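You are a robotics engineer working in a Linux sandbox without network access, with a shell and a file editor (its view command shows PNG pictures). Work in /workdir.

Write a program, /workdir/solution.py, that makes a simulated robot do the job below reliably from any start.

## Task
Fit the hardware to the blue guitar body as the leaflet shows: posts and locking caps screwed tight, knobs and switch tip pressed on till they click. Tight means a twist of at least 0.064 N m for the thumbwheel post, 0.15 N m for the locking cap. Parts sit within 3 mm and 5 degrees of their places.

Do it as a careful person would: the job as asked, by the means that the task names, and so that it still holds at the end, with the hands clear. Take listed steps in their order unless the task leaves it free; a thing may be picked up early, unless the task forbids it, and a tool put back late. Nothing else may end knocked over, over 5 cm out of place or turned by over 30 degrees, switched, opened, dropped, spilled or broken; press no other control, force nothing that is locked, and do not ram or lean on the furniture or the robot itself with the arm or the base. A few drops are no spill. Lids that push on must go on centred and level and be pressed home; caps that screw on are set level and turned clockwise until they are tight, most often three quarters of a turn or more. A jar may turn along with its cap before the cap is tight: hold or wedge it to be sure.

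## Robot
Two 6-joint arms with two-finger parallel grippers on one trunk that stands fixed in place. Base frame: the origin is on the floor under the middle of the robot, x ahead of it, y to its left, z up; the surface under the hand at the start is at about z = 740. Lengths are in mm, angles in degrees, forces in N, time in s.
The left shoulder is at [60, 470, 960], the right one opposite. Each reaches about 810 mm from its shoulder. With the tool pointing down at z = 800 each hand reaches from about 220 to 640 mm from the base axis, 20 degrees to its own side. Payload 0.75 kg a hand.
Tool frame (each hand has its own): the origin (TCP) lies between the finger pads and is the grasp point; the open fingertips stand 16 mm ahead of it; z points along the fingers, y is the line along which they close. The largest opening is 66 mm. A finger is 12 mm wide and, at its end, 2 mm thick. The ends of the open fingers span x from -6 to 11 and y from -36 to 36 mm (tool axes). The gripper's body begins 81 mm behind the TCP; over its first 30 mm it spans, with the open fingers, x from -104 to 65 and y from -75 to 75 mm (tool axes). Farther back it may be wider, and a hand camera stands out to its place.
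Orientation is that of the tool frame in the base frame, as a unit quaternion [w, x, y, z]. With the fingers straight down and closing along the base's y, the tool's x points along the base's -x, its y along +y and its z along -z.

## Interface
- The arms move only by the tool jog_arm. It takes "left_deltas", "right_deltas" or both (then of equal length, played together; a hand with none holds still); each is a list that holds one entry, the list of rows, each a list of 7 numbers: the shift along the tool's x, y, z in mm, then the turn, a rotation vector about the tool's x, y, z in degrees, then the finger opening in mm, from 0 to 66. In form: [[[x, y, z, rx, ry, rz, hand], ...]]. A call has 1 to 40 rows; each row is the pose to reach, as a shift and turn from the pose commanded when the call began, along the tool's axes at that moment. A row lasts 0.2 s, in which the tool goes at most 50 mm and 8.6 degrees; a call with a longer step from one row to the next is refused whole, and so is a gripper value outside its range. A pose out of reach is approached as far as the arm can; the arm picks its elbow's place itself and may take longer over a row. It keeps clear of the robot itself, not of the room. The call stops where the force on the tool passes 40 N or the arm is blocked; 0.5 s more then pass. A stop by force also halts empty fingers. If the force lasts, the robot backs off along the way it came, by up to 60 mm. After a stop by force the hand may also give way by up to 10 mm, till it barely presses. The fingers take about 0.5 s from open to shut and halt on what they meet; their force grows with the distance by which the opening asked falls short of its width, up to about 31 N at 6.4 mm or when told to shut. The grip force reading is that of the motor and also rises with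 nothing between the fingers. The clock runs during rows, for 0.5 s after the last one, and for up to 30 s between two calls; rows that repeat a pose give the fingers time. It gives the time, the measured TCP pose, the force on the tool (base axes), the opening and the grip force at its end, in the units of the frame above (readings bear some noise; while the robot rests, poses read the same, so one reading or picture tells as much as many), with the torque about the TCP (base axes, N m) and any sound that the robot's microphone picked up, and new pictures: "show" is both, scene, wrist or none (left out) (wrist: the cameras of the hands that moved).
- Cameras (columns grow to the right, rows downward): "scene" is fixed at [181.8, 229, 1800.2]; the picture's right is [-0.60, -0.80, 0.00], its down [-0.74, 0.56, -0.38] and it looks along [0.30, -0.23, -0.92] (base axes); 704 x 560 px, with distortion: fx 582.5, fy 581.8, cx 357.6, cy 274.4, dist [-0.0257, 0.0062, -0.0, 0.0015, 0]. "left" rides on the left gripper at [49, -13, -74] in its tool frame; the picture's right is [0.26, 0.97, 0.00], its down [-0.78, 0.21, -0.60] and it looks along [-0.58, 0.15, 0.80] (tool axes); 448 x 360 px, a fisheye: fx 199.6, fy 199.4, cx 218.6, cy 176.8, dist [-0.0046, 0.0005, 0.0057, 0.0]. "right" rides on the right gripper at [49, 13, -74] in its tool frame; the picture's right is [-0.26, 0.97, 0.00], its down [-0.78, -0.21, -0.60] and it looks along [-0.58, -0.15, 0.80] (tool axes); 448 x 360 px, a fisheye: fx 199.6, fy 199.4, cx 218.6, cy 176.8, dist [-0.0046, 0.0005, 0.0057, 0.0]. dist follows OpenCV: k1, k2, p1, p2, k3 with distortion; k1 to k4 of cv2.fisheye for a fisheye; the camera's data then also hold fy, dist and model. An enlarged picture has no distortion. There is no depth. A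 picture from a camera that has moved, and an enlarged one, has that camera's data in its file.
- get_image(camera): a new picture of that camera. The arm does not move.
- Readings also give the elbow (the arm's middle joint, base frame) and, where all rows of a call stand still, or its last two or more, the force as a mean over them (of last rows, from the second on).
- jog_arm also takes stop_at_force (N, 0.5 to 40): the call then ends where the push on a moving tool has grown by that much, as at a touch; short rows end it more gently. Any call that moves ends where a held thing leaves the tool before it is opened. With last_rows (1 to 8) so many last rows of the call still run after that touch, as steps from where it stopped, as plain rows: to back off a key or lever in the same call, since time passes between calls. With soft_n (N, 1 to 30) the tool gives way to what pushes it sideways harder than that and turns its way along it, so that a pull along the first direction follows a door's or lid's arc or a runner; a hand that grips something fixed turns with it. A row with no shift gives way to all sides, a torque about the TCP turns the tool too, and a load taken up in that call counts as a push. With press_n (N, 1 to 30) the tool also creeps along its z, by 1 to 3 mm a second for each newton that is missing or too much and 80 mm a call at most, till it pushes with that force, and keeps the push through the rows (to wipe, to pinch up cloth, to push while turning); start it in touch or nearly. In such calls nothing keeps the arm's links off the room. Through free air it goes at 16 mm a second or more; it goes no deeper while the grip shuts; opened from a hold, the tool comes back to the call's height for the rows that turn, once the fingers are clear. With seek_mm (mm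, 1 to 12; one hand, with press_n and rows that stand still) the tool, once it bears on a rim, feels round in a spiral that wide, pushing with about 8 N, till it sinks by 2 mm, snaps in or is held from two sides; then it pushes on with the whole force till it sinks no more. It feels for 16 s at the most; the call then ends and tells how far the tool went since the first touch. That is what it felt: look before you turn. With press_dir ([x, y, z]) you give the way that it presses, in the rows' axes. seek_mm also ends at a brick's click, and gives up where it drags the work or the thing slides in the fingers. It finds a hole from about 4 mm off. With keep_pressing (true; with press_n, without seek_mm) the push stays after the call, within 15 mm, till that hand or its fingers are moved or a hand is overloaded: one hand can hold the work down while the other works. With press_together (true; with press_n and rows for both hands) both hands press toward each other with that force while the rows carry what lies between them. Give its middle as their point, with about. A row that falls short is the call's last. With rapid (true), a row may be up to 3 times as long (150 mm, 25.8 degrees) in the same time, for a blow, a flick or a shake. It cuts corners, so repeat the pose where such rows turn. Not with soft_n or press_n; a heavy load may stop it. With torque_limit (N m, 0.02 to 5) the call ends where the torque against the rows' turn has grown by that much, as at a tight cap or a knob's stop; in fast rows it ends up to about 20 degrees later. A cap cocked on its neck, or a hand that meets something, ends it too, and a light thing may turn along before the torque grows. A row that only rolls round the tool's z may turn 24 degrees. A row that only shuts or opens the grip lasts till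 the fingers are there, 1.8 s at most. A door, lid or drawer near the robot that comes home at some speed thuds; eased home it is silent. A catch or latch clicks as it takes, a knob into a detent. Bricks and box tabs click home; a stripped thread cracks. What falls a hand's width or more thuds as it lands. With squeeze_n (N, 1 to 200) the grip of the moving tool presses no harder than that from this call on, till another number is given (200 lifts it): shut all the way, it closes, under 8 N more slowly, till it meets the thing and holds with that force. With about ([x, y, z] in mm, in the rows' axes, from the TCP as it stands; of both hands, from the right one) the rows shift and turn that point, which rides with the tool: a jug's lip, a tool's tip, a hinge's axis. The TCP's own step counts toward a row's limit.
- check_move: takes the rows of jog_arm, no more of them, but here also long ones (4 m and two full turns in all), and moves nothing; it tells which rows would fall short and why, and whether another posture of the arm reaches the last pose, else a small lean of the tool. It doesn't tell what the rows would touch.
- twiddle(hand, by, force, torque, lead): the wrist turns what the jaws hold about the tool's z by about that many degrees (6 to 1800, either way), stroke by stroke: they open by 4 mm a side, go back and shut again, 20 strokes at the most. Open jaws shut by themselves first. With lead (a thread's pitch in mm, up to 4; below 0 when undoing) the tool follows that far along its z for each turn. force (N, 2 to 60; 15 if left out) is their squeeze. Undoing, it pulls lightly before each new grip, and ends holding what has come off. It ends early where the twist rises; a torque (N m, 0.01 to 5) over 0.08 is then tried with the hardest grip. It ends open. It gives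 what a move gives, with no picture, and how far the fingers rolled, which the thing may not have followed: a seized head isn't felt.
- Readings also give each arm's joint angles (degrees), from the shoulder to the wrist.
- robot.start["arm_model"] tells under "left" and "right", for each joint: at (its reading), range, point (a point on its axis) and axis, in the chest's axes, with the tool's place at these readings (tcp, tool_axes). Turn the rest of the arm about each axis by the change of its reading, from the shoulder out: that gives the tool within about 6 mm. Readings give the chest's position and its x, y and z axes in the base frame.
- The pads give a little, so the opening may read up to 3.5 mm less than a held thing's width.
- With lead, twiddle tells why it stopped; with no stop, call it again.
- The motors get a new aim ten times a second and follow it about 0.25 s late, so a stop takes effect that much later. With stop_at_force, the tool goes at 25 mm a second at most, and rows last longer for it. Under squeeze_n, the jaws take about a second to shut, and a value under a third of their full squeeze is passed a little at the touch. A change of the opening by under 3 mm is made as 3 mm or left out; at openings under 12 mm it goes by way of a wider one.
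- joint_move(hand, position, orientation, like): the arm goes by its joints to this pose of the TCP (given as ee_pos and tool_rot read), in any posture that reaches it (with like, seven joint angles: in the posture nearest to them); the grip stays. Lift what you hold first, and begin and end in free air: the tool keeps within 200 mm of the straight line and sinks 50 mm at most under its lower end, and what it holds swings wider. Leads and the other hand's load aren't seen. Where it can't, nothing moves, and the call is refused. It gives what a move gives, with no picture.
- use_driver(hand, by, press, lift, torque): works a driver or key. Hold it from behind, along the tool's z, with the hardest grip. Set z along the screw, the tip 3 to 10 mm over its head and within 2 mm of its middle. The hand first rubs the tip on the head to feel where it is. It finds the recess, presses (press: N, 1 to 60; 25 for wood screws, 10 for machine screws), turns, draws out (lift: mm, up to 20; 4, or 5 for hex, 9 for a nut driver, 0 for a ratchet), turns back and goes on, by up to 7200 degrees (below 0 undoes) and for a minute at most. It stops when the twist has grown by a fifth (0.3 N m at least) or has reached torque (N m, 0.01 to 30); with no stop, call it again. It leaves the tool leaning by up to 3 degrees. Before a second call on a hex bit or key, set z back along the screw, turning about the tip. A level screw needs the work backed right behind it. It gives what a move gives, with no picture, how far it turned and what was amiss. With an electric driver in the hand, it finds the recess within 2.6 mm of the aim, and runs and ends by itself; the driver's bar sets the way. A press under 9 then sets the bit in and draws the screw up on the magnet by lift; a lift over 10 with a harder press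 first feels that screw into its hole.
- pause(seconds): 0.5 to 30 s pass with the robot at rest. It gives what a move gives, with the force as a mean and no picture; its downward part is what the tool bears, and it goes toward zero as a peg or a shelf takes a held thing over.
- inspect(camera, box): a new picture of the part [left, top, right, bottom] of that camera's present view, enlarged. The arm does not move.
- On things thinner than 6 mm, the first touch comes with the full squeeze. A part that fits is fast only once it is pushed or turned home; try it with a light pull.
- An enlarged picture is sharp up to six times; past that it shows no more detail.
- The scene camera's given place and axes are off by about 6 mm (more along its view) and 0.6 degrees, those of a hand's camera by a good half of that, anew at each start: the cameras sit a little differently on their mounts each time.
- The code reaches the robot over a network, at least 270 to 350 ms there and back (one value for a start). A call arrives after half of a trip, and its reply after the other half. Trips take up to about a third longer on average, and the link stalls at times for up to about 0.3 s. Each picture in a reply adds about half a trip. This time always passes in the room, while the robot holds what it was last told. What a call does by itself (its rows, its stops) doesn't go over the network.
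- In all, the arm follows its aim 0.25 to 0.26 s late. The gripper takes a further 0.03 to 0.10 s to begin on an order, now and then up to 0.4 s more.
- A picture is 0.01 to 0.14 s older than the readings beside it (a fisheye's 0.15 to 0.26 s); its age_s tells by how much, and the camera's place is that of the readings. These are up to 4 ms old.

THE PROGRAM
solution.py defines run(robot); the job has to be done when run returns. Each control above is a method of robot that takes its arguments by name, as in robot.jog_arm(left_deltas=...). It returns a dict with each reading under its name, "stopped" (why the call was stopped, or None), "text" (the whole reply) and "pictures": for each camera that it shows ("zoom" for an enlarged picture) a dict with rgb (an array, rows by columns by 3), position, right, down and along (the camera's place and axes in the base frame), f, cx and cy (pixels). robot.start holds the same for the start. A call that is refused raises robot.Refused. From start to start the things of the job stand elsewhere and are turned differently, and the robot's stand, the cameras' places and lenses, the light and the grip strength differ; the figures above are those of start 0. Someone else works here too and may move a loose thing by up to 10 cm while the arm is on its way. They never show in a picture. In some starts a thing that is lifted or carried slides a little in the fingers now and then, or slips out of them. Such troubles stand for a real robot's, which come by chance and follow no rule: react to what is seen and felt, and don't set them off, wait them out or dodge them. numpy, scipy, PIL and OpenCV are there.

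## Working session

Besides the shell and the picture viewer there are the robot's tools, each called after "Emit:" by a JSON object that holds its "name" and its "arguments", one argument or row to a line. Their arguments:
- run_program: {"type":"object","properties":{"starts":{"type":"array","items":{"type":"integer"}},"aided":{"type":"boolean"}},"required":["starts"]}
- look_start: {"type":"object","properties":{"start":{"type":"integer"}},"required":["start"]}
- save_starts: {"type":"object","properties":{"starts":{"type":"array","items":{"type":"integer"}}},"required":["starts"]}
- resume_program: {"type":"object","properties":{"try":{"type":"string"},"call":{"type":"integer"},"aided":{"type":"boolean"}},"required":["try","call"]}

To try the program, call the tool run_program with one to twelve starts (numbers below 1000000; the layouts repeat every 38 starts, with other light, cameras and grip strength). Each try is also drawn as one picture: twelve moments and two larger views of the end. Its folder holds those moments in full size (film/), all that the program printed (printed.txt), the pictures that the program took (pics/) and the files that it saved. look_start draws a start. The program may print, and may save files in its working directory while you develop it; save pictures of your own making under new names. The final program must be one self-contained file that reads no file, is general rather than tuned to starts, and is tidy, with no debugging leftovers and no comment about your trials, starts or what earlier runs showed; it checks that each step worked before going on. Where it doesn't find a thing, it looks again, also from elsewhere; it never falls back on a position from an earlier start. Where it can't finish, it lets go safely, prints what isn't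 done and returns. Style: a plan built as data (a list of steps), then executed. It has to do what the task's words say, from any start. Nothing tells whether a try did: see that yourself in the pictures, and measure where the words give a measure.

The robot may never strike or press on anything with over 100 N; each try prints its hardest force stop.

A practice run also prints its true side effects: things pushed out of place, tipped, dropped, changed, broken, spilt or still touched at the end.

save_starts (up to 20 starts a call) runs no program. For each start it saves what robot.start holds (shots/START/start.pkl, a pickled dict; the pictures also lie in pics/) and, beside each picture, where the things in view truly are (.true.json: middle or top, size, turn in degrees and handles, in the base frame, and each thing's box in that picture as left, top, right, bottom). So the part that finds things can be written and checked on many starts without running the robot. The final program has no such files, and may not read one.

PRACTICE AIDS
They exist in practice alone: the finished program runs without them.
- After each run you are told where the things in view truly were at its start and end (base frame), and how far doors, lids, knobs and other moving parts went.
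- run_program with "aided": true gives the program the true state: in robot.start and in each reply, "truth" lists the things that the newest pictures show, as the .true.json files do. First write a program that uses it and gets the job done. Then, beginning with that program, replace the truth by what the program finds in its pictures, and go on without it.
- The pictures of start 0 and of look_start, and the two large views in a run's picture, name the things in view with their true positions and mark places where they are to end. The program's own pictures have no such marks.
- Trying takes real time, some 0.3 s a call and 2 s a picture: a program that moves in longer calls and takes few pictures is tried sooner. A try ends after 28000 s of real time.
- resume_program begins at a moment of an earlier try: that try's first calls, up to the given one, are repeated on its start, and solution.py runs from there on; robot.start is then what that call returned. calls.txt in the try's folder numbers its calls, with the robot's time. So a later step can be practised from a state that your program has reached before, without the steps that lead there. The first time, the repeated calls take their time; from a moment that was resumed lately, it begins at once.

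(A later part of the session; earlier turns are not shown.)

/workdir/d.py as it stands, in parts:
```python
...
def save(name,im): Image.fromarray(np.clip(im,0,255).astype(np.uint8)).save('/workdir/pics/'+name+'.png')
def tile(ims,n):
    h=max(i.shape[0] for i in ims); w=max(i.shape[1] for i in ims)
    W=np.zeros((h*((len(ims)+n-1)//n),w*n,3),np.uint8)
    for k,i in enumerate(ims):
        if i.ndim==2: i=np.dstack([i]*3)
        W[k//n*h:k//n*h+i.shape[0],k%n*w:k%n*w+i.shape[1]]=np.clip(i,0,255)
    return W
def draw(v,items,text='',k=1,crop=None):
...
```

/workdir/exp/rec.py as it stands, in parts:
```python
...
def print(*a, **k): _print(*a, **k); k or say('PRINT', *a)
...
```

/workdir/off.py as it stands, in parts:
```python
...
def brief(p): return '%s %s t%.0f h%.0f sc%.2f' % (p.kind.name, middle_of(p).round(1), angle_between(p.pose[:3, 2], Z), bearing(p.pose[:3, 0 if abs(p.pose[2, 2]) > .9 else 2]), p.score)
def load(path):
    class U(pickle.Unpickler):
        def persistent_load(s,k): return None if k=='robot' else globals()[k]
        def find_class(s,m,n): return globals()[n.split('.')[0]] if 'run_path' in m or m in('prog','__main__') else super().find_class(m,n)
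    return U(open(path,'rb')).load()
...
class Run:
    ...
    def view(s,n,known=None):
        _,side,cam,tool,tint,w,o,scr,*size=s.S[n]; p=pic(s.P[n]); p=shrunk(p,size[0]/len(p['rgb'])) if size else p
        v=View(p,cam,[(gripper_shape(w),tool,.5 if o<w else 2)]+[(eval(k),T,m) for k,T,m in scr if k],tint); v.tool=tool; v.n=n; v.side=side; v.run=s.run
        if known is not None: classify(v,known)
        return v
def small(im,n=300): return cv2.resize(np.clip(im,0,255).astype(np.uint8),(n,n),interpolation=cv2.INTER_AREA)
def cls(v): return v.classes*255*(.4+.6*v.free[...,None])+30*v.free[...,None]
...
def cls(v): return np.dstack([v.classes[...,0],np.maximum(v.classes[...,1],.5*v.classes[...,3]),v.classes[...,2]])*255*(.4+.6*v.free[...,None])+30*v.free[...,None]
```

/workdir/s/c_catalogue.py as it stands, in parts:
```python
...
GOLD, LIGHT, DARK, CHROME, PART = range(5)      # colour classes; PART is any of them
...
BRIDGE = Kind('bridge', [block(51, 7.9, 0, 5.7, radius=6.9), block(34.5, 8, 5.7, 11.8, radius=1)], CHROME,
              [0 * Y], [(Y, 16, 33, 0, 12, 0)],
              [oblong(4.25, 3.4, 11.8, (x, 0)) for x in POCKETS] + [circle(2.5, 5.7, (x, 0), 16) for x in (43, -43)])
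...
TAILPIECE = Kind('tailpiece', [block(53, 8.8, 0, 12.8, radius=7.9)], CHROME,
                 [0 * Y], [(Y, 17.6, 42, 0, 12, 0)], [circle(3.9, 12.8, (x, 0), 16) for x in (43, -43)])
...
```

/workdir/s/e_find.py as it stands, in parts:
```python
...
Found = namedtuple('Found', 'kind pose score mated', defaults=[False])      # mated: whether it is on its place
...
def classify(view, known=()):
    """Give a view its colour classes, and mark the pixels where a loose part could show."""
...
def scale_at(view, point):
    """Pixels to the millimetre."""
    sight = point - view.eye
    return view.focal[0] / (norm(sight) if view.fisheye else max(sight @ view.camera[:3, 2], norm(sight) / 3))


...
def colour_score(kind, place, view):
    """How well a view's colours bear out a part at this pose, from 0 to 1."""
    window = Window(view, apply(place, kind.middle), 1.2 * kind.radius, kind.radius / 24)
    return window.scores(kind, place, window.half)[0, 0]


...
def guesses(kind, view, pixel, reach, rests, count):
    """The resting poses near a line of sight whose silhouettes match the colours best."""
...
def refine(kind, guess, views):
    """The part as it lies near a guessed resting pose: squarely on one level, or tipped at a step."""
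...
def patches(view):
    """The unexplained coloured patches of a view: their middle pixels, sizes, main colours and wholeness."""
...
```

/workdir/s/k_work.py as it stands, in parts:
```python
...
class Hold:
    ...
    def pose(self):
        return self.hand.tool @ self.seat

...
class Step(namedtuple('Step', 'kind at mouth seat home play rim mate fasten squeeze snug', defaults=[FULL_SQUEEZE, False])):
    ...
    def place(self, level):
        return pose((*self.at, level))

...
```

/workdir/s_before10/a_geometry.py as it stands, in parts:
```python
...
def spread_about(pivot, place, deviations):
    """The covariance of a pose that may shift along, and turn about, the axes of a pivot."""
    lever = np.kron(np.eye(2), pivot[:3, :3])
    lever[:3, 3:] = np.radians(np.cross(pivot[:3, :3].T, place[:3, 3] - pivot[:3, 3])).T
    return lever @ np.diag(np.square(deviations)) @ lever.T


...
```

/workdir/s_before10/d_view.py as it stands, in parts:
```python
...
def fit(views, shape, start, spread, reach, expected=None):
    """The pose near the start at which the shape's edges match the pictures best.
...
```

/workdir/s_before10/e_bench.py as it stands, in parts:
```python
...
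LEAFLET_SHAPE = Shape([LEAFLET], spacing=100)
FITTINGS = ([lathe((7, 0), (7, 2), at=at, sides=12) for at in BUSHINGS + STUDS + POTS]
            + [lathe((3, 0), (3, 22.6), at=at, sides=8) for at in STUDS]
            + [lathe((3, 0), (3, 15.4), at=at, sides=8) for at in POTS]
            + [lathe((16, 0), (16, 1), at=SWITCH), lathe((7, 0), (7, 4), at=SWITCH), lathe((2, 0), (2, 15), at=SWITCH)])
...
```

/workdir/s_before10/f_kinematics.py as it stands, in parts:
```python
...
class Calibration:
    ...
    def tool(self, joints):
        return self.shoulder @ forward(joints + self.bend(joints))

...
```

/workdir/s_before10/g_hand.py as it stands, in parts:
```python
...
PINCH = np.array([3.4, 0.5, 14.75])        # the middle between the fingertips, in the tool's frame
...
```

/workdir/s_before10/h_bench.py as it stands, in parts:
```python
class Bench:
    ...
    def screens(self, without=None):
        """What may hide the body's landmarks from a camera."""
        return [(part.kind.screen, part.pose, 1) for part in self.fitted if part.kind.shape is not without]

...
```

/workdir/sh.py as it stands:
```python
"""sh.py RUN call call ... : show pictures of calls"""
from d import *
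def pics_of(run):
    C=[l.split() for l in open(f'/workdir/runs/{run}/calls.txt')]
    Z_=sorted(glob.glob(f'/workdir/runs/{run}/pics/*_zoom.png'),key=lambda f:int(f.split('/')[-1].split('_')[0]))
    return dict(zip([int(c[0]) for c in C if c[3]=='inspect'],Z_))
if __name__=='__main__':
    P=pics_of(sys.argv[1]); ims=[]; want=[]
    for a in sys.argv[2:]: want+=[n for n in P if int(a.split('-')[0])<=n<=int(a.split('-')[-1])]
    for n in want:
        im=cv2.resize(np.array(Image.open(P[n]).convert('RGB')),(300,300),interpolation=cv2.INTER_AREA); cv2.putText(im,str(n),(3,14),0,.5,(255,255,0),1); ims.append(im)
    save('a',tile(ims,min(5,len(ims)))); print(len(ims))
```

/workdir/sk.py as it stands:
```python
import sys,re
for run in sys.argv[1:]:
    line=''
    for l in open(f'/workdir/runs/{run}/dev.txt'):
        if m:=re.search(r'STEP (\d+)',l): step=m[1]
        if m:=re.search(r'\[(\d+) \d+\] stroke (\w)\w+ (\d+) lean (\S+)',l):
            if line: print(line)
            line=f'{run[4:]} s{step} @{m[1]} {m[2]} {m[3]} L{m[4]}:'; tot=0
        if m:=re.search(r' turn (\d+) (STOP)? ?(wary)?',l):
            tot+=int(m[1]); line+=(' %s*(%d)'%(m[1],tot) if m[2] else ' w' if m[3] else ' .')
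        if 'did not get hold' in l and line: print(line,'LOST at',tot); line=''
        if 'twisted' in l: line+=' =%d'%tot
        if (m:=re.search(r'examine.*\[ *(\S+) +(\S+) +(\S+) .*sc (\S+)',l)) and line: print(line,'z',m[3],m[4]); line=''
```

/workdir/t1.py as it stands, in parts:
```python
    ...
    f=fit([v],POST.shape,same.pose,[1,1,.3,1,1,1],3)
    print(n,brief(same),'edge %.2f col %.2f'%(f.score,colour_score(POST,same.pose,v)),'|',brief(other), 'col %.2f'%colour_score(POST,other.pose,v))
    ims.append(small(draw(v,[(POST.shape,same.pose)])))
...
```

View /workdir/pics/a.png

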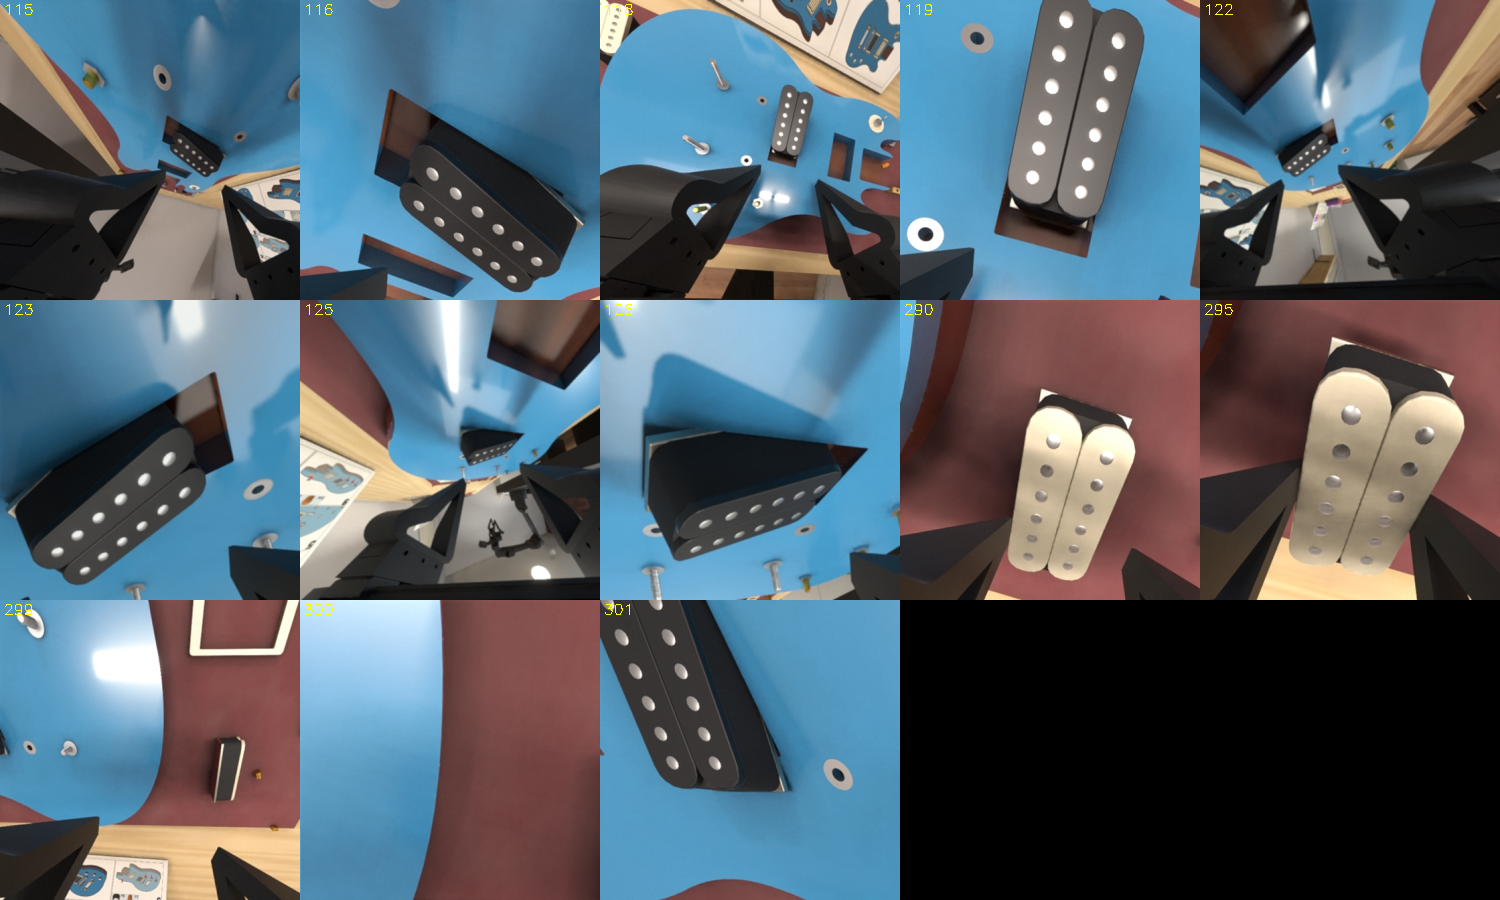

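```bash
cd /workdir && cat > b1.py <<'EOF'
from off import *
ims=[]
for run,n in (('013_start4',50),('013_start6',43),('013_start10',142),('013_start12',48),('013_start10',51)):
    R=Run(run); f=load(sorted(glob.glob(f'runs/{run}/state_*_0.pkl'))[0])
    v=R.view(n); v.screens.append((LEAFLET_SHAPE,f.bench.leaflet,8)); classify(v,FITTINGS)
    items=[]
    for pixel,size,colours,whole in patches(v):
        if size>36 and colours[CHROME]>.4*colours[PART]:
            for kind in (BRIDGE,TAILPIECE):
                G_=guesses(kind,v,pixel,max(size-kind.radius,kind.radius)/2,kind.rests,4)
                for g in G_:
                    r=refine(kind,g,[v]); print(run,n,pixel,round(size),brief(Found(kind,g,0)),'->',brief(r),'col %.2f'%colour_score(kind,r.pose,v))
                    if r.score>.45: items.append((kind.shape,r.pose))
    ims+=[small(draw(v,items,run),500),small(cls(v),500)]
save('a',tile(ims,4))
EOF
python3 b1.py
```

```text
013_start4 50 [290. 342.] 79 bridge [ 131.9 -269.2  -38.1] t0 h174 sc0.00 -> bridge [ 129.  -267.3  -38.2] t0 h174 sc0.61 col 0.69
013_start4 50 [290. 342.] 79 tailpiece [ 122.6 -269.3  -37.6] t0 h168 sc0.00 -> tailpiece [ 137.9 -266.2  -46.6] t0 h169 sc0.61 col 0.69
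013_start4 50 [200.5 364.5] 104 bridge [ 149.4 -370.3  -38.1] t0 h108 sc0.00 -> bridge [ 152.1 -370.7  -38.1] t0 h110 sc0.56 col 0.73
013_start4 50 [200.5 364.5] 104 tailpiece [ 148.6 -372.6  -37.6] t0 h114 sc0.00 -> tailpiece [ 147.  -372.9  -37.6] t0 h112 sc0.82 col 0.86
013_start6 43 [40.  67.5] 44 bridge [-220.1 -423.9  -47.1] t0 h102 sc0.00 -> bridge [-218.5 -425.6  -47.1] t0 h95 sc0.14 col 0.21
013_start6 43 [40.  67.5] 44 tailpiece [-221.4 -419.6  -46.6] t0 h102 sc0.00 -> tailpiece [-219.9 -421.7  -46.6] t0 h101 sc0.12 col 0.21
013_start6 43 [40.  67.5] 44 tailpiece [-217.1 -478.4  -46.6] t0 h90 sc0.00 -> tailpiece [-217.4 -478.8  -46.6] t1 h90 sc0.29 col 0.23
013_start6 43 [229.5 406. ] 91 bridge [  54.3 -333.   -38.1] t0 h126 sc0.00 -> bridge [  55.3 -332.7  -38.1] t0 h128 sc0.67 col 0.87
013_start6 43 [229.5 406. ] 91 tailpiece [  50.8 -331.   -37.6] t0 h132 sc0.00 -> tailpiece [  53.1 -334.6  -37.6] t0 h128 sc0.67 col 0.81
013_start10 142 [363.  103.5] 194 bridge [-183.1 -322.7  -47.1] t0 h90 sc0.00 -> bridge [-182.6 -322.3  -47. ] t0 h96 sc0.51 col 0.57
013_start10 142 [363.  103.5] 194 tailpiece [-181.6 -320.7  -46.6] t0 h90 sc0.00 -> tailpiece [-182.  -323.2  -46.6] t0 h96 sc0.58 col 0.59
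013_start10 142 [329.5 115. ] 96 bridge [-184.4 -326.1  -47.1] t0 h96 sc0.00 -> bridge [-182.2 -325.   -47. ] t0 h96 sc0.53 col 0.60
013_start10 142 [329.5 115. ] 96 tailpiece [-183.3 -316.9  -46.6] t0 h96 sc0.00 -> tailpiece [-182.6 -316.4  -46.6] t0 h96 sc0.57 col 0.59
013_start12 48 [214.5 320. ] 89 bridge [ 101.4 -358.   -38.1] t0 h0 sc0.00 -> bridge [ 102.1 -358.6  -37.9] t0 h0 sc0.58 col 0.59
013_start12 48 [214.5 320. ] 89 tailpiece [  95.6 -358.   -37.6] t0 h0 sc0.00 -> tailpiece [  95.7 -358.4  -37.6] t0 h0 sc0.85 col 0.82
013_start12 48 [261.5 380. ] 97 bridge [ 206.8 -298.3  -47.1] t0 h114 sc0.00 -> bridge [ 201.2 -299.4  -47.2] t0 h113 sc0.52 col 0.46
013_start12 48 [261.5 380. ] 97 tailpiece [ 202.9 -296.8  -46.6] t0 h114 sc0.00 -> tailpiece [ 203.1 -297.6  -46.6] t0 h107 sc0.53 col 0.58
013_start10 51 [212.5 320. ] 91 bridge [ 104.  -357.4  -38.1] t0 h0 sc0.00 -> bridge [ 105.2 -358.2  -38. ] t0 h0 sc0.53 col 0.56
013_start10 51 [212.5 320. ] 91 tailpiece [  98.4 -357.5  -37.6] t0 h0 sc0.00 -> tailpiece [  96.1 -358.   -37.6] t0 h0 sc0.83 col 0.81
```

View /workdir/pics/a.png

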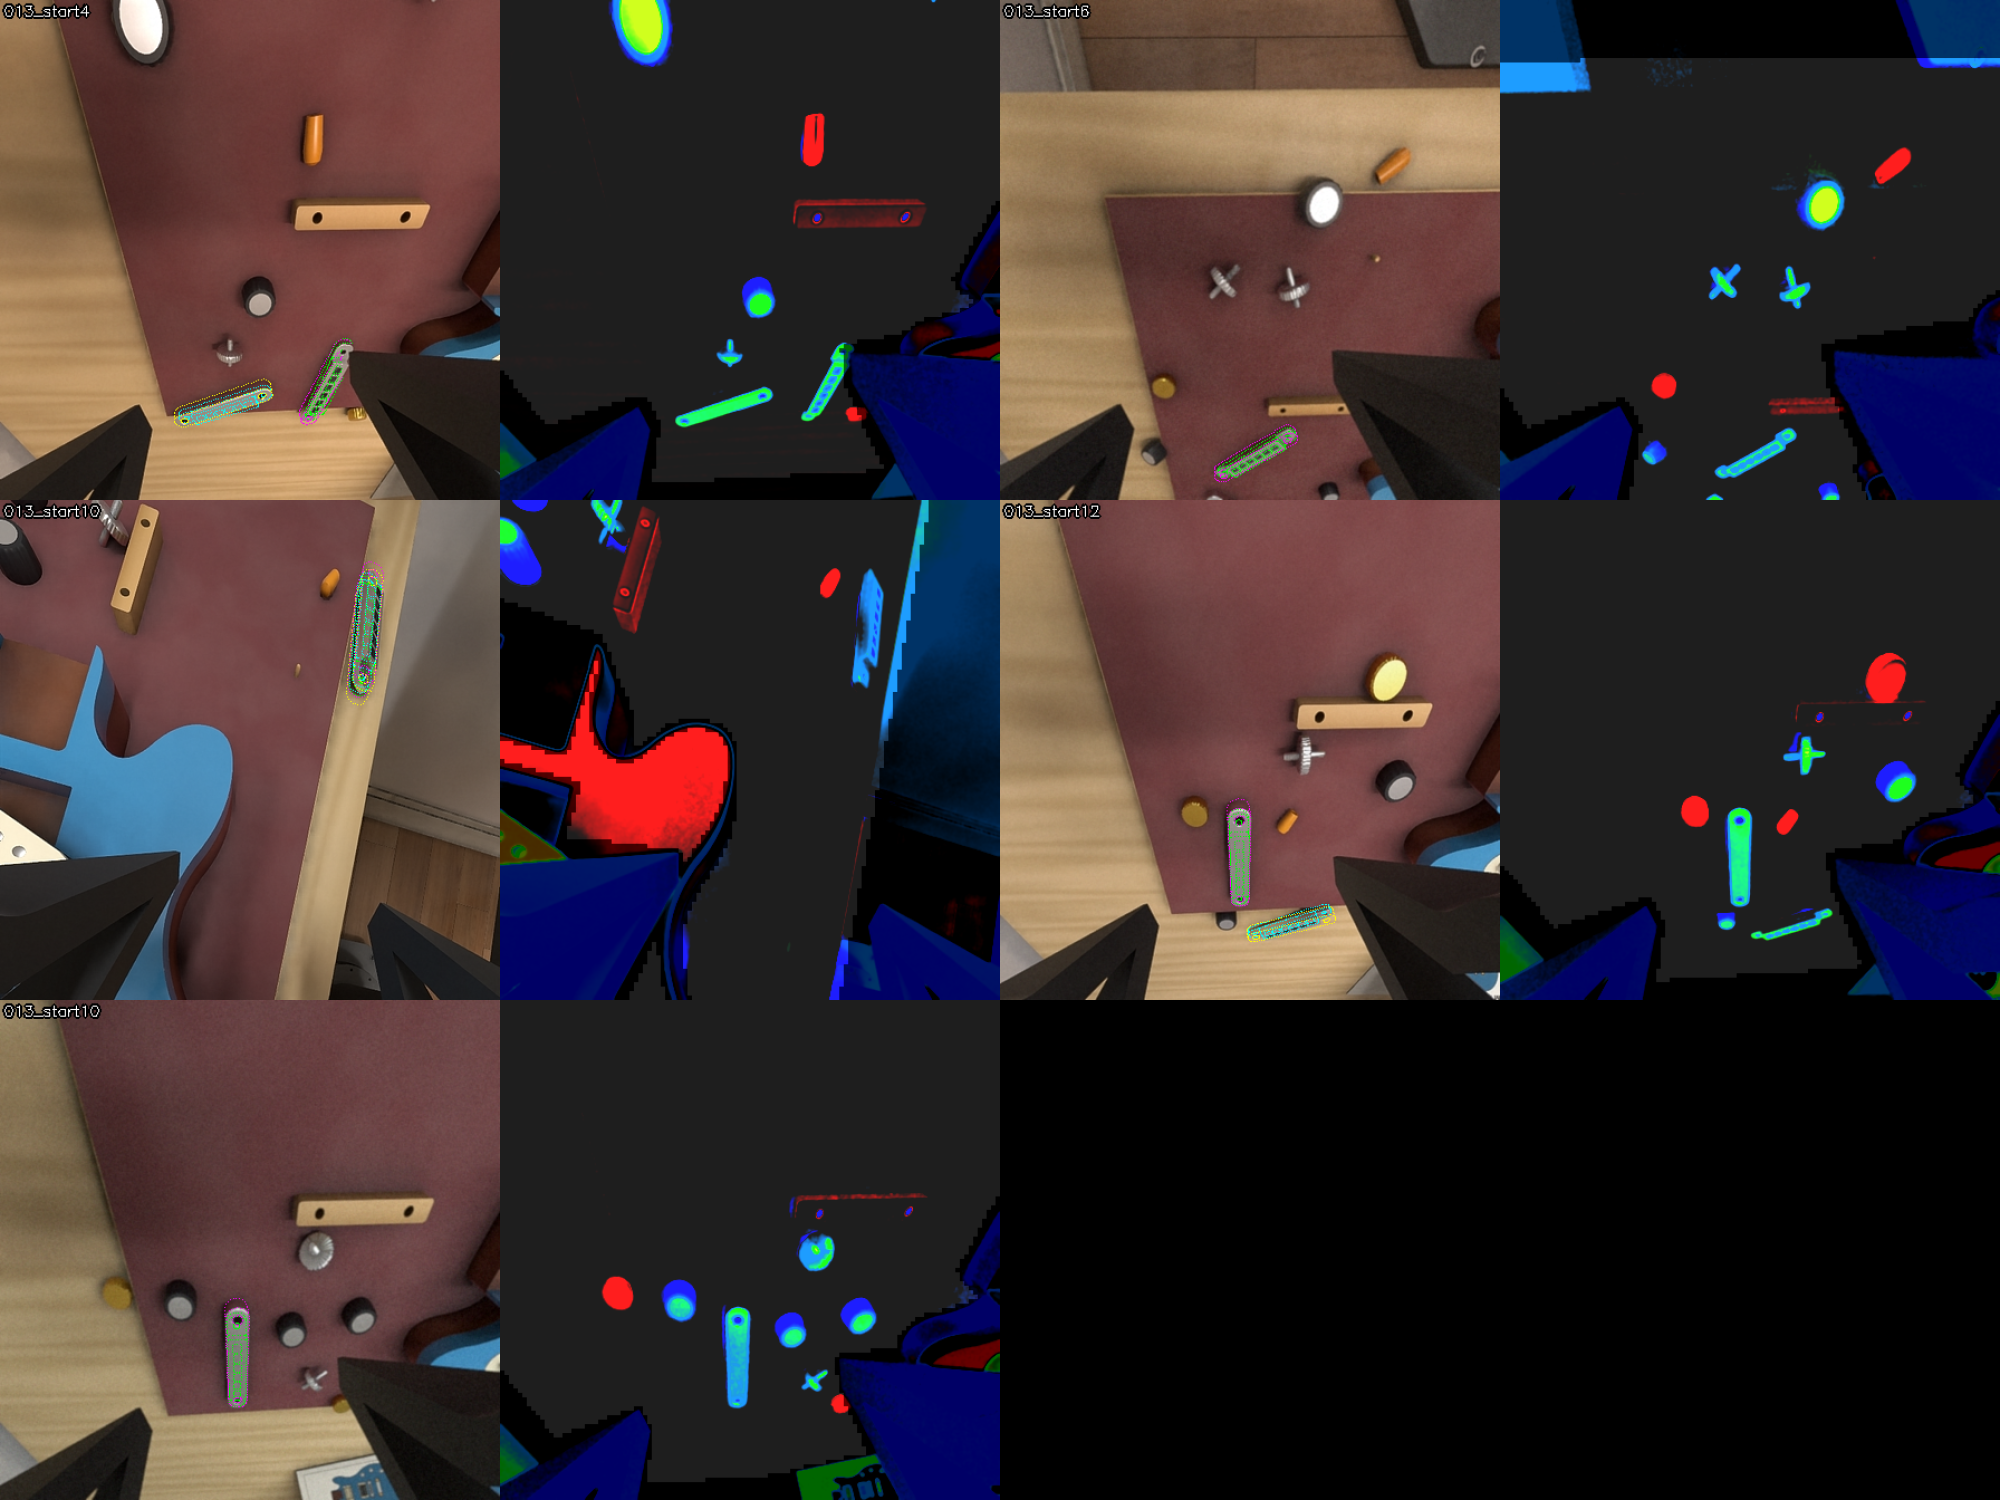

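```bash
cd /workdir && grep -il "crack" runs/*/dev.txt runs/*/printed.txt runs/*/calls.txt 2>/dev/null | head; grep -h "SOUND" runs/*/dev.txt | sed 's/^[^]]*] //' | cut -c1-90 | sort | uniq -c | sort -rn | head; python3 sk.py 013_start{2,3,5,7,11,12,16} | cut -c1-230; grep -E "^\[(5[0-9]|[6-9][0-9]|100) " runs/013_start18/dev.txt | grep -vE "settle|sink" | cut -c1-150
```

```text
     72 SOUND heard: snap
start2 s4 @246 r 60 L25: w w w w w . . . . . . . . . . . . . . . . . . . . . . . w w 18*(1818) w 2*(1879) 1*(1880) =1880 z -9.23 0.60
start2 s5 @387 r 180 L0: w w . . . . . . . . 3*(1800) 2*(1802) =1802 z -9.11 0.54
start2 s14 @1092 r 85 L35: w w w w . . . . . . . . . . . . . . . . 1*(1700) w 10*(1794) 9*(1803) =1803 z 15.66 0.79
start2 s15 @1189 r 135 L20: w w w . . . . . . . . . . 2*(1754) 5*(1759) =1759 z 16. 0.74
start3 s4 @397 r 110 L5: w w w . . . . . . . . . . . . . 16*(1772) 1*(1773) =1773 z -9.91 0.56
start3 s5 @485 r 180 L0: w w . . . . . . . LOST at 1619
start3 s5 @522 r 180 L0: 17*(17) 38*(55) 17*(72) 41*(113) 17*(130) =130 z -6.39 0.48
start3 s5 @548 r 180 L0: 21*(21) 37*(58) 3*(61) 18*(79) 39*(118) =118 z -10.07 0.54
start3 s14 @972 r 120 L25: w w w . . . . . . . . . . . 8*(1693) 13*(1706) =1706 z 14.86 0.61
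start3 s15 @1072 r 180 L0: w w . . . . . . . . 6*(1806) 4*(1810) =1810 z 14.33 0.75
start5 s4 @230 l 85 L25: w w w w . . . . . . . . . . . . . . . . 2*(1698) w 1*(1784) w w 3*(1957) w 1*(2043) w 1*(2129) w 4*(2218) w =2303 z -9.23 0.58
start5 s5 @390 l 180 L0: w w . . . . . . . . 35*(1833) 6*(1839) =1839 z -8.53 0.51
start5 s14 @734 l 130 L20: w w w . . . . . . . . . . 23*(1711) 1*(1712) =1712 z 15.57 0.72
start5 s15 @805 l 180 L0: w w . . . . . . . . 9*(1808) 4*(1812) =1812 z 15.67 0.68
start7 s4 @233 l 95 L30: w w w w . . . . . . . . . . . . LOST at 1517
start7 s4 @289 l 95 L30: w 1*(95) LOST at 95
start7 s4 @311 l 95 L30: LOST at 0
start7 s4 @324 l 95 L30: LOST at 0
start11 s4 @236 l 85 L25: w w w w . . . . . . . . . . . . . . . . 9*(1708) w w w 9*(1972) 6*(1978) =1978 z -8.98 0.53
start11 s4 @325 l 85 L25: w 5*(90) 7*(97) w 1*(183) 34*(217) 6*(223) 9*(232) w . . . . . . . . . . . . . . . . 8*(1681) w 7*(1773) 8*(1781) =1781 z -10.7 0.60
start11 s5 @433 l 180 L0: w w . . . . . . . . 2*(1800) 3*(1803) =1803 z -9.48 0.55
start11 s14 @841 l 130 L20: w w w . . . . . . . . . . 2*(1689) 10*(1699) =1699 z 14.92 0.65
start11 s15 @945 l 180 L0: w w . . . . . . . . 1*(1797) 1*(1798) =1798 z 15.36 0.65
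start12 s4 @253 l 70 L35: w w w w w . . . . . . . . . . . . . . . . . . . 30*(1717) 6*(1723) =1723 z -10.29 0.48
start12 s5 @357 l 115 L15: w w w . LOST at 463
start12 s5 @385 l 115 L15: w w w . . . . . . . LOST at 1157
start12 s14 @989 l 100 L30: 38*(38) w w w . . . . . . . . . . LOST at 1339
start12 s14 @1068 l 100 L30: 15*(15) 18*(33) 0*(33) 3*(36) 14*(50) =50 z 15.72 0.49
start12 s15 @1141 l 180 L0: w w . . . . . . . LOST at 1619
start16 s4 @236 l 85 L25: w w w w . . . . . . . . . . . . . . . . 10*(1706) 15*(1721) =1721 z -9.55 0.56
start16 s5 @335 l 180 L0: 43*(43) w w . . . . . . . . 3*(1844) 1*(1845) =1845 z -9.08 0.63
start16 s14 @720 l 130 L20: w w w . . . . . . . . . . 2*(1691) 1*(1692) =1692 z 14.73 0.68
start16 s15 @808 l 180 L0: w w . . . . . . LOST at 1440
start16 s15 @841 l 180 L0: 1*(1) 2*(3) 2*(5) 2*(7) 1*(8) =8 z 15.34 0.75
[51 140] STEP 0 black pickup at (0, 0) known bcckkkpppprrssssstt
[51 140] plan black pickup [182.  321.5 -34.4] t11 h106 sc0.75 left final lean -36 -38 tips [ 0.91  0.   21.19] open 44.0
[54 150] PRINT black pickup at (0, 0): it is not where it was; looking again
[56 154]   found black pickup [251.9 266.8 -40.1] t2 h103 sc0.66
[56 154]   hunted black pickup 1
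[56 154] plan black pickup [251.9 266.8 -40.1] t2 h103 sc0.66 left final lean -37 -38 tips [ 0.91  0.   21.19] open 56.0
[58 158]   again black pickup [254.1 263.4 -40. ] t1 h103 sc0.76 [ 2.15 -3.39  0.04]
[63 166]   measure [-2.45 -0.28  1.1   0.94  1.79 -1.68] sc 0.45 y 0.17 w 37.4
[66 179]   measure [ 0.25  0.36  0.3  -0.96  0.89 -0.49] sc 0.50 y 0.29 w 37.4
[67 179]   body [-0.5  -1.49  0.99 -0.21  0.06 -0.03] sc 0.83 seen 311
[68 179]   mate [0. 0. 0. 0. 0. 0.] sc 0.01 seen 26
[72 188]   lowered -15.0 [ 1.83 -2.49 -0.81] F [-1.2, 2.9, 3.1]
[73 188]   measure_on 1.0 [ 1.68 -0.12 -0.48 -0.53  3.17  0.33] sc 0.49 y 0.11 w 37.4
[74 188]   mate [0. 0. 0. 0. 0. 0.] sc 0.00 seen 0
[80 200]   lowered -15.0 [ 2.75 -1.89 -2.  ] F [-1.2, 1.8, 2.7]
[81 200]   measure_on -2.0 [ 1.37  0.25  1.2  -0.63  4.48  0.48] sc 0.51 y 0.28 w 37.4
[82 200]   mate [0. 0. 0. 0. 0. 0.] sc 0.97 seen 2
[89 213]   lowered -15.0 [ 3.71 -1.85 -0.81] F [-0.2, 0.3, 2.1]
[90 213]   measure_on 1.0 [ 2.07 -0.23 -1.38 -0.2   2.94  0.28] sc 0.47 y 0.04 w 37.4
[91 213]   mate [0. 0. 0. 0. 0. 0.] sc 0.00 seen 0
[95 220]   measure_on 1.0 [ 0.01  0.22  1.72 -0.01  2.03 -0.08] sc 0.50 y 0.25 w 37.4
[96 220]   mate [0. 0. 0. 0. 0. 0.] sc 0.00 seen 0
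```

```bash
cd /workdir && grep -h "squeeze" runs/*/solution.py | grep -iE "post|twiddle|squeeze_n=[0-9]" | sort | uniq -c | sort -rn | head -20; grep -h CALIBRATION runs/012*/dev.txt | cut -c1-200; ls; cat notes* 2>/dev/null | head -50
```

```text
     24     *[Step(POST, at, 0.15, -6.2, -9.7, 0.5, 5, on(BUSHING, at), Fitter.screw, squeeze=20) for at in BUSHINGS],
     12     for limit, squeeze in [(0.05, 10), (0.08, 10), (0.11, 10), (0.08, 16), (0.12, 16), (0.16, 16)] * post + [(l, 200) for l in (0.12, 0.16, 0.2, 0.24, 0.28, 0.34, 0.42, 0.55)]:
      2             hand.grip(0, squeeze_n=12)
[241 614] CALIBRATION twist locking cap grip 26.0 [0.1  0.05 0.05 0.03 0.02] 0.0
[249 630] CALIBRATION twist locking cap grip 0 [0.18 0.24 0.21 0.2  0.14] 33.2
[301 697] CALIBRATION twist locking cap grip 26.0 [ 0.11  0.07  0.12  0.06 -0.01] 0.0
[310 714] CALIBRATION twist locking cap grip 0 [0.11 0.07 0.05 0.04 0.06] 33.2
[221 533] CALIBRATION twist locking cap grip 26.0 [-0.06 -0.01 -0.01 -0.01  0.03] 0.1
[229 549] CALIBRATION twist locking cap grip 0 [0.1  0.07 0.15 0.18 0.15] 26.9
[217 554] CALIBRATION twist locking cap grip 26.0 [-0.    0.06  0.02  0.01  0.05] 0.0
[224 569] CALIBRATION twist locking cap grip 0 [0.17 0.1  0.21 0.26 0.2 ] 32.0
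all.pkl
b1.py
bl.py
bm.pkl
bm.py
bn.pkl
bn.py
build.py
cal.pkl
cal2.pkl
close.pkl
d.py
dev.py
e1.py
e2.py
ed.py
exp
g1.py
g10.py
g11.py
g12.py
g13.py
g14.py
g15.py
g16.py
g17.py
g18.py
g19.py
g2.py
g20.py
g21.py
g3.py
g4.py
g5.py
g6.py
g7.py
g8.py
g9.py
h1.py
h2.py
h3.py
h4.py
h5.py
h6.py
h7.py
h8.py
k1.py
k10.py
k2.py
k3.py
k4.py
k5.py
k6.py
k7.py
k8.py
k9.py
lg.py
lint.py
m1.py
m1.txt
m2.py
m2.txt
m3.py
m4.py
mkdata.py
mock.py
off.py
offs.pkl
outline.txt
outline0.npy
outline1.npy
outline2.npy
pics
rp.py
runs
s
s_before10
s_before9
sh.py
shots
sk.py
solution.py
src
st.py
start0
t1.py
t2.py
t2.txt
t3.py
tb.py
v1.py
v2.py
v3.py
v4.py
v5.py
v6.py
v7.py
views.pkl
```

```bash
cd /workdir; grep -l "0.16, 16" runs/*/solution.py | head -3; cat exp/x3.py | sed -n 1,70p | cut -c1-220
```

```text
runs/011_start0/solution.py
runs/011_start1/solution.py
runs/011_start10/solution.py
SAD, POSTS, CAPS = [19, 4, 5, 6, 7, 8, 9, 10], [19, 4], [13, 14]
JOBS = {0: SAD[1:], 1: SAD, 16: SAD[1:], 10: SAD, 8: SAD[1:], 6: POSTS, 4: POSTS, 5: CAPS + [19], 18: CAPS + [19], 12: CAPS + [19], 7: [19, 16, 17, 18, 4], 2: [19, 16, 17, 18, 13, 14]}
LIMIT = 680
def scan(r, b, self, hold, step, mouth, shift):
    if step.kind not in (SADDLE, TIP) or LAST.get('scanned', []).count(step.kind) >= 1: return
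    LAST['scanned'] = LAST.get('scanned', []) + [step.kind]; hand = hold.hand; level = (shift @ mouth)[2, 3]; seat = hold.height
    hold.measure_on(hold.height); centre = raised(hold.pose, level - hold.height); centre[:3, :3] = (shift @ mouth)[:3, :3]
    shift = self.sight_mate(hand, step, shift, [hold.screen]); say('SCAN centre', (centre - shift @ mouth)[:3, 3], 'depth', seat - level)
    for off in ([(0, 1), (0, -1.7), (0, 2.4), (0, -3.1), (1.5, 0), (-2.2, 0)] if step.kind is TIP else [(0, .6), (0, -1.1), (0, 1.6), (0, -2.2), (.6, 0), (-1.1, 0), (1.6, 0)]):
        hand.move(*hand.line_to(raised(hand.tool, level - hold.height + 3)), speed=0.3, free=False)
        place = centre @ pose((*off, 0)); point = hold.seat[:3, 3]
        hand.settle(hold.tool_for(pose(-2.5 * hand.dip(point)) @ place), point, (0.3, 1.2, 1.5))
        aimed = hold.pose[:3, 3] + hand.dip(point) * (hold.height - level)
        hand.sink(hold.height - level + 4.5, point); first = hold.pose
        hand.sink(6, point); before = hold.seat; hold.measure_on(hold.height)
        say('SCAN', off, 'aimed', apply(inverse(centre), aimed), 'first', apply(inverse(centre), first[:3, 3]), 'then', apply(inverse(centre), hold.pose[:3, 3]), 'turn', change_to(hold.seat, before)[3:])
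    hand.move(*hand.line_to(raised(hand.tool, level - hold.height + 3)), speed=0.3, free=False)
    _insert(self, hold, step._replace(rim=0), mouth, shift)
_insert = Fitter.insert
wrap(Fitter, 'insert', scan)
def screw(self, hold, step, hover, shift):
    hand, opening = hold.hand, hold.width + 1 + 2 * GAP
    hold.let_go(14)
    if LAST['skip']: return
    self.examine(hand, step, hover)
    _, tools = best_stroke(step.kind, shift @ step.place(step.home), [hand], self.bench.obstacles())
    self.travel(hand, raised(tools[0], 14), opening=opening)
    hand.move(*hand.line_to(tools[0]), speed=0.4)
    def stroke(tools, limit, squeeze, speed=1):
        hand.settle(tools[0], within=(1.3, 1.2, 4)); b = hand.tool
        ok = hand.move(*map(hand.model.joints, tools[1:]), speed=speed, free=False, grip=0, squeeze_n=squeeze, torque_limit=limit)
        a = abs(turn_of(hand.tool @ inverse(b))[2]); r = hand.reply
        if total > 1300: hand.zoom(ball(apply(hand.tool, PINCH), 22))
        say('TURN %.0f +%.0f lim %.2f sq %d' % (total, a, limit, squeeze), 'ok' if ok else 'STOP', 'T', r[hand.side + '_ft_torque'], 'w', hand.width, r[hand.side + '_finger_force'], near(LAST['name']) if total > 1300 els
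        hand.move(*[hand.within_reach(raised(tool, 3)) for tool in tools[min(int(a / 5), len(tools) - 2):0:-1]], hand.model.joints(tools[0]), grip=opening)
        return a
    total, post = 0, step.kind is POST
    for limit in [0.03, 0.05, 0.08, 0.11] + [0.15, 0.11, 0.08, 0.15, 0.2] * 10:
        total += stroke(tools, limit, 10 if post else 200)
        if total > 1560: break
    for limit, squeeze in [(0.05, 10), (0.08, 10), (0.11, 10), (0.08, 16), (0.12, 16), (0.16, 16)] * post + [(l, 200) for l in (0.12, 0.16, 0.2, 0.24, 0.28, 0.34, 0.42, 0.55)]:
        stroke(tools[:9], limit, squeeze, 0.6)
    hand.move(*hand.line_to(raised(hand.tool, 14)), speed=0.6)
    self.examine(hand, step, hover)
PLAN = [s._replace(fasten=screw) if s.fasten is Fitter.screw else s for s in PLAN]
def run(robot):
    s = which(robot); robot = Rec(robot); t0 = time.process_time(); n = 0; LAST['skip'] = 6 in JOBS[s]
    if LAST['skip']:
        for k in range(4, 13):
            p = PLAN[k]; PLAN[k] = p._replace(home=p.home + 3.3) if k < 6 else p._replace(mouth=p.mouth + 3.3, seat=p.seat + 3.3, home=p.home + 3.3, mate=(p.mate[0], raised(p.mate[1], 3.3), p.mate[2]))
    try:
        fitter = Fitter(robot); fitter.prepare(); say('cpu', time.process_time() - t0, sorted(p.kind.name[:3] for p in fitter.bench.loose), len(fitter.bench.loose))
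        for k in JOBS[s]:
            if Rec.t > LIMIT - (250 if k in (4, 13, 14) else 60): break
            step = PLAN[k]; say('STEP', step.name); LAST.update(name=step.kind.name, radius=step.kind.radius, turned=0)
            if k in (4, 6, 7, 14, 19): checkpoint(fitter, k)
            try: fitter.carry_out(step)
            except Trouble as e: say('FAILED', e)
    except Exception: say(traceback.format_exc()); _print(traceback.format_exc()[-100:])
    say('cpu', time.process_time() - t0)
ATTEMPTS = 4
_choose = Fitter.advance
def advance(self, *a):
    if Rec.t > LIMIT: raise RuntimeError('late')
    return _choose(self, *a)
Fitter.advance = advance
```

```bash
cd /workdir && python3 sh.py 013_start18 54-103
```

```text
17
```

View /workdir/pics/a.png

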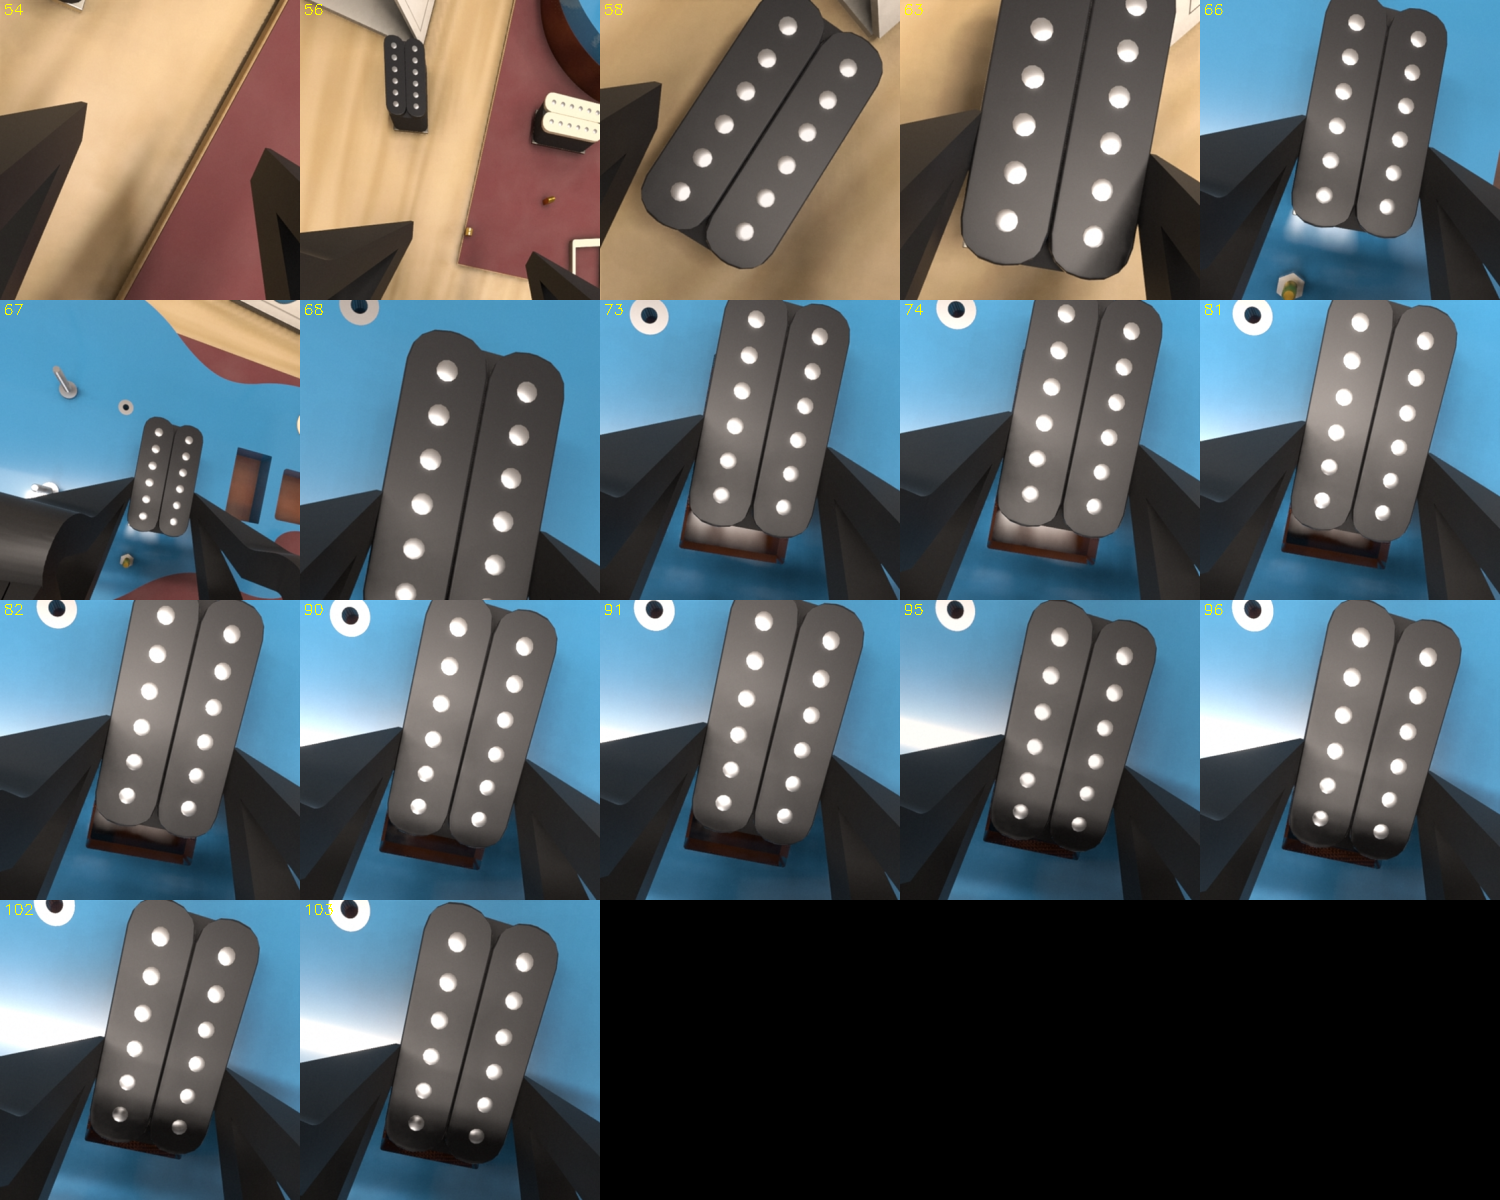

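```bash
cd /workdir && cat > b2.py <<'EOF'
from off import *
for s in (2,3,4,5,6,7,8,10,11,12,16,18):
    run=f'013_start{s}'; R=Run(run); by={}
    for n,who,name,start,a,r in R.F:
        if who in('measure','<listcomp>') and name and name.endswith('.shape') and n in R.P: by.setdefault((n,name),[]).append((start,a,r))
    for (n,name),L in by.items():
        kind=eval(name[:-6])
        if len(L) not in (7,8) or np.ndim(L[0][1][0])!=2: continue
        same=L[0][2][1]; best=max(r[1] for _,_,r in L)
        if best>.55: continue
        v=R.view(n); place=L[0][0]; pivot=v.tool@pose(PINCH); out=[]
        along=place[:3,0] if kind.radius>30 else pivot[:3,0]; up=np.cross(along,pivot[:3,1])
        for d,u in itertools.product((-15,-10,-5,0,5,10,15) if kind.radius>30 else (-7,-3.5,0,3.5,7),(-4,0,4)):
            st=pose(along*d+up*u)@place
            f=fit([v],kind.shape,st,spread_about(pivot,st,[1.5,.2,1,2,4,2]),2.5*scale_at(v,place[:3,3])); out.append((f.score,(f.pose-place)[:3,3]@along,(f.pose-place)[:3,3]@up))
        out.sort(reverse=True)
        print(s,n,kind.name,'same %.2f best %.2f wide'%(same,best),np.round(out[0],2),'<<<' if out[0][0]>best+.05 else '')
EOF
time python3 b2.py | awk '{c[$3 $4]++} /<<</{print} END{for(k in c) printf "%s %d; ",k,c[k]}'
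```

```text
2 430 bridge same 0.54 best 0.54 wide [  0.75 -10.64   1.08] <<<
2 432 bridge same 0.49 best 0.50 wide [  0.66 -10.05  -0.37] <<<
2 452 bridge same 0.43 best 0.47 wide [  0.59 -11.53   3.85] <<<
2 463 bridge same 0.45 best 0.45 wide [  0.55 -10.26   2.28] <<<
2 473 bridge same 0.41 best 0.43 wide [ 0.68 -8.39 -1.34] <<<
2 481 bridge same 0.39 best 0.42 wide [ 0.71 -7.9  -1.63] <<<
3 1118 knob same 0.51 best 0.51 wide [ 0.63 -2.13  1.64] <<<
6 1004 switch tip same 0.50 best 0.51 wide [ 0.61 -3.09  2.22] <<<
18 63 black pickup same 0.35 best 0.45 wide [ 0.68 -8.07 -1.63] <<<
18 66 black pickup same 0.50 best 0.50 wide [ 0.75 -9.6   0.21] <<<
18 1050 knob same 0.48 best 0.48 wide [ 0.64 -1.72  1.82] <<<
creampickup 4; bridgesame 6; switchtip 1; thumbwheelpost 27; blackpickup 4; knobsame 10; 
real	0m14.420s
user	0m14.235s
sys	0m0.125s
```

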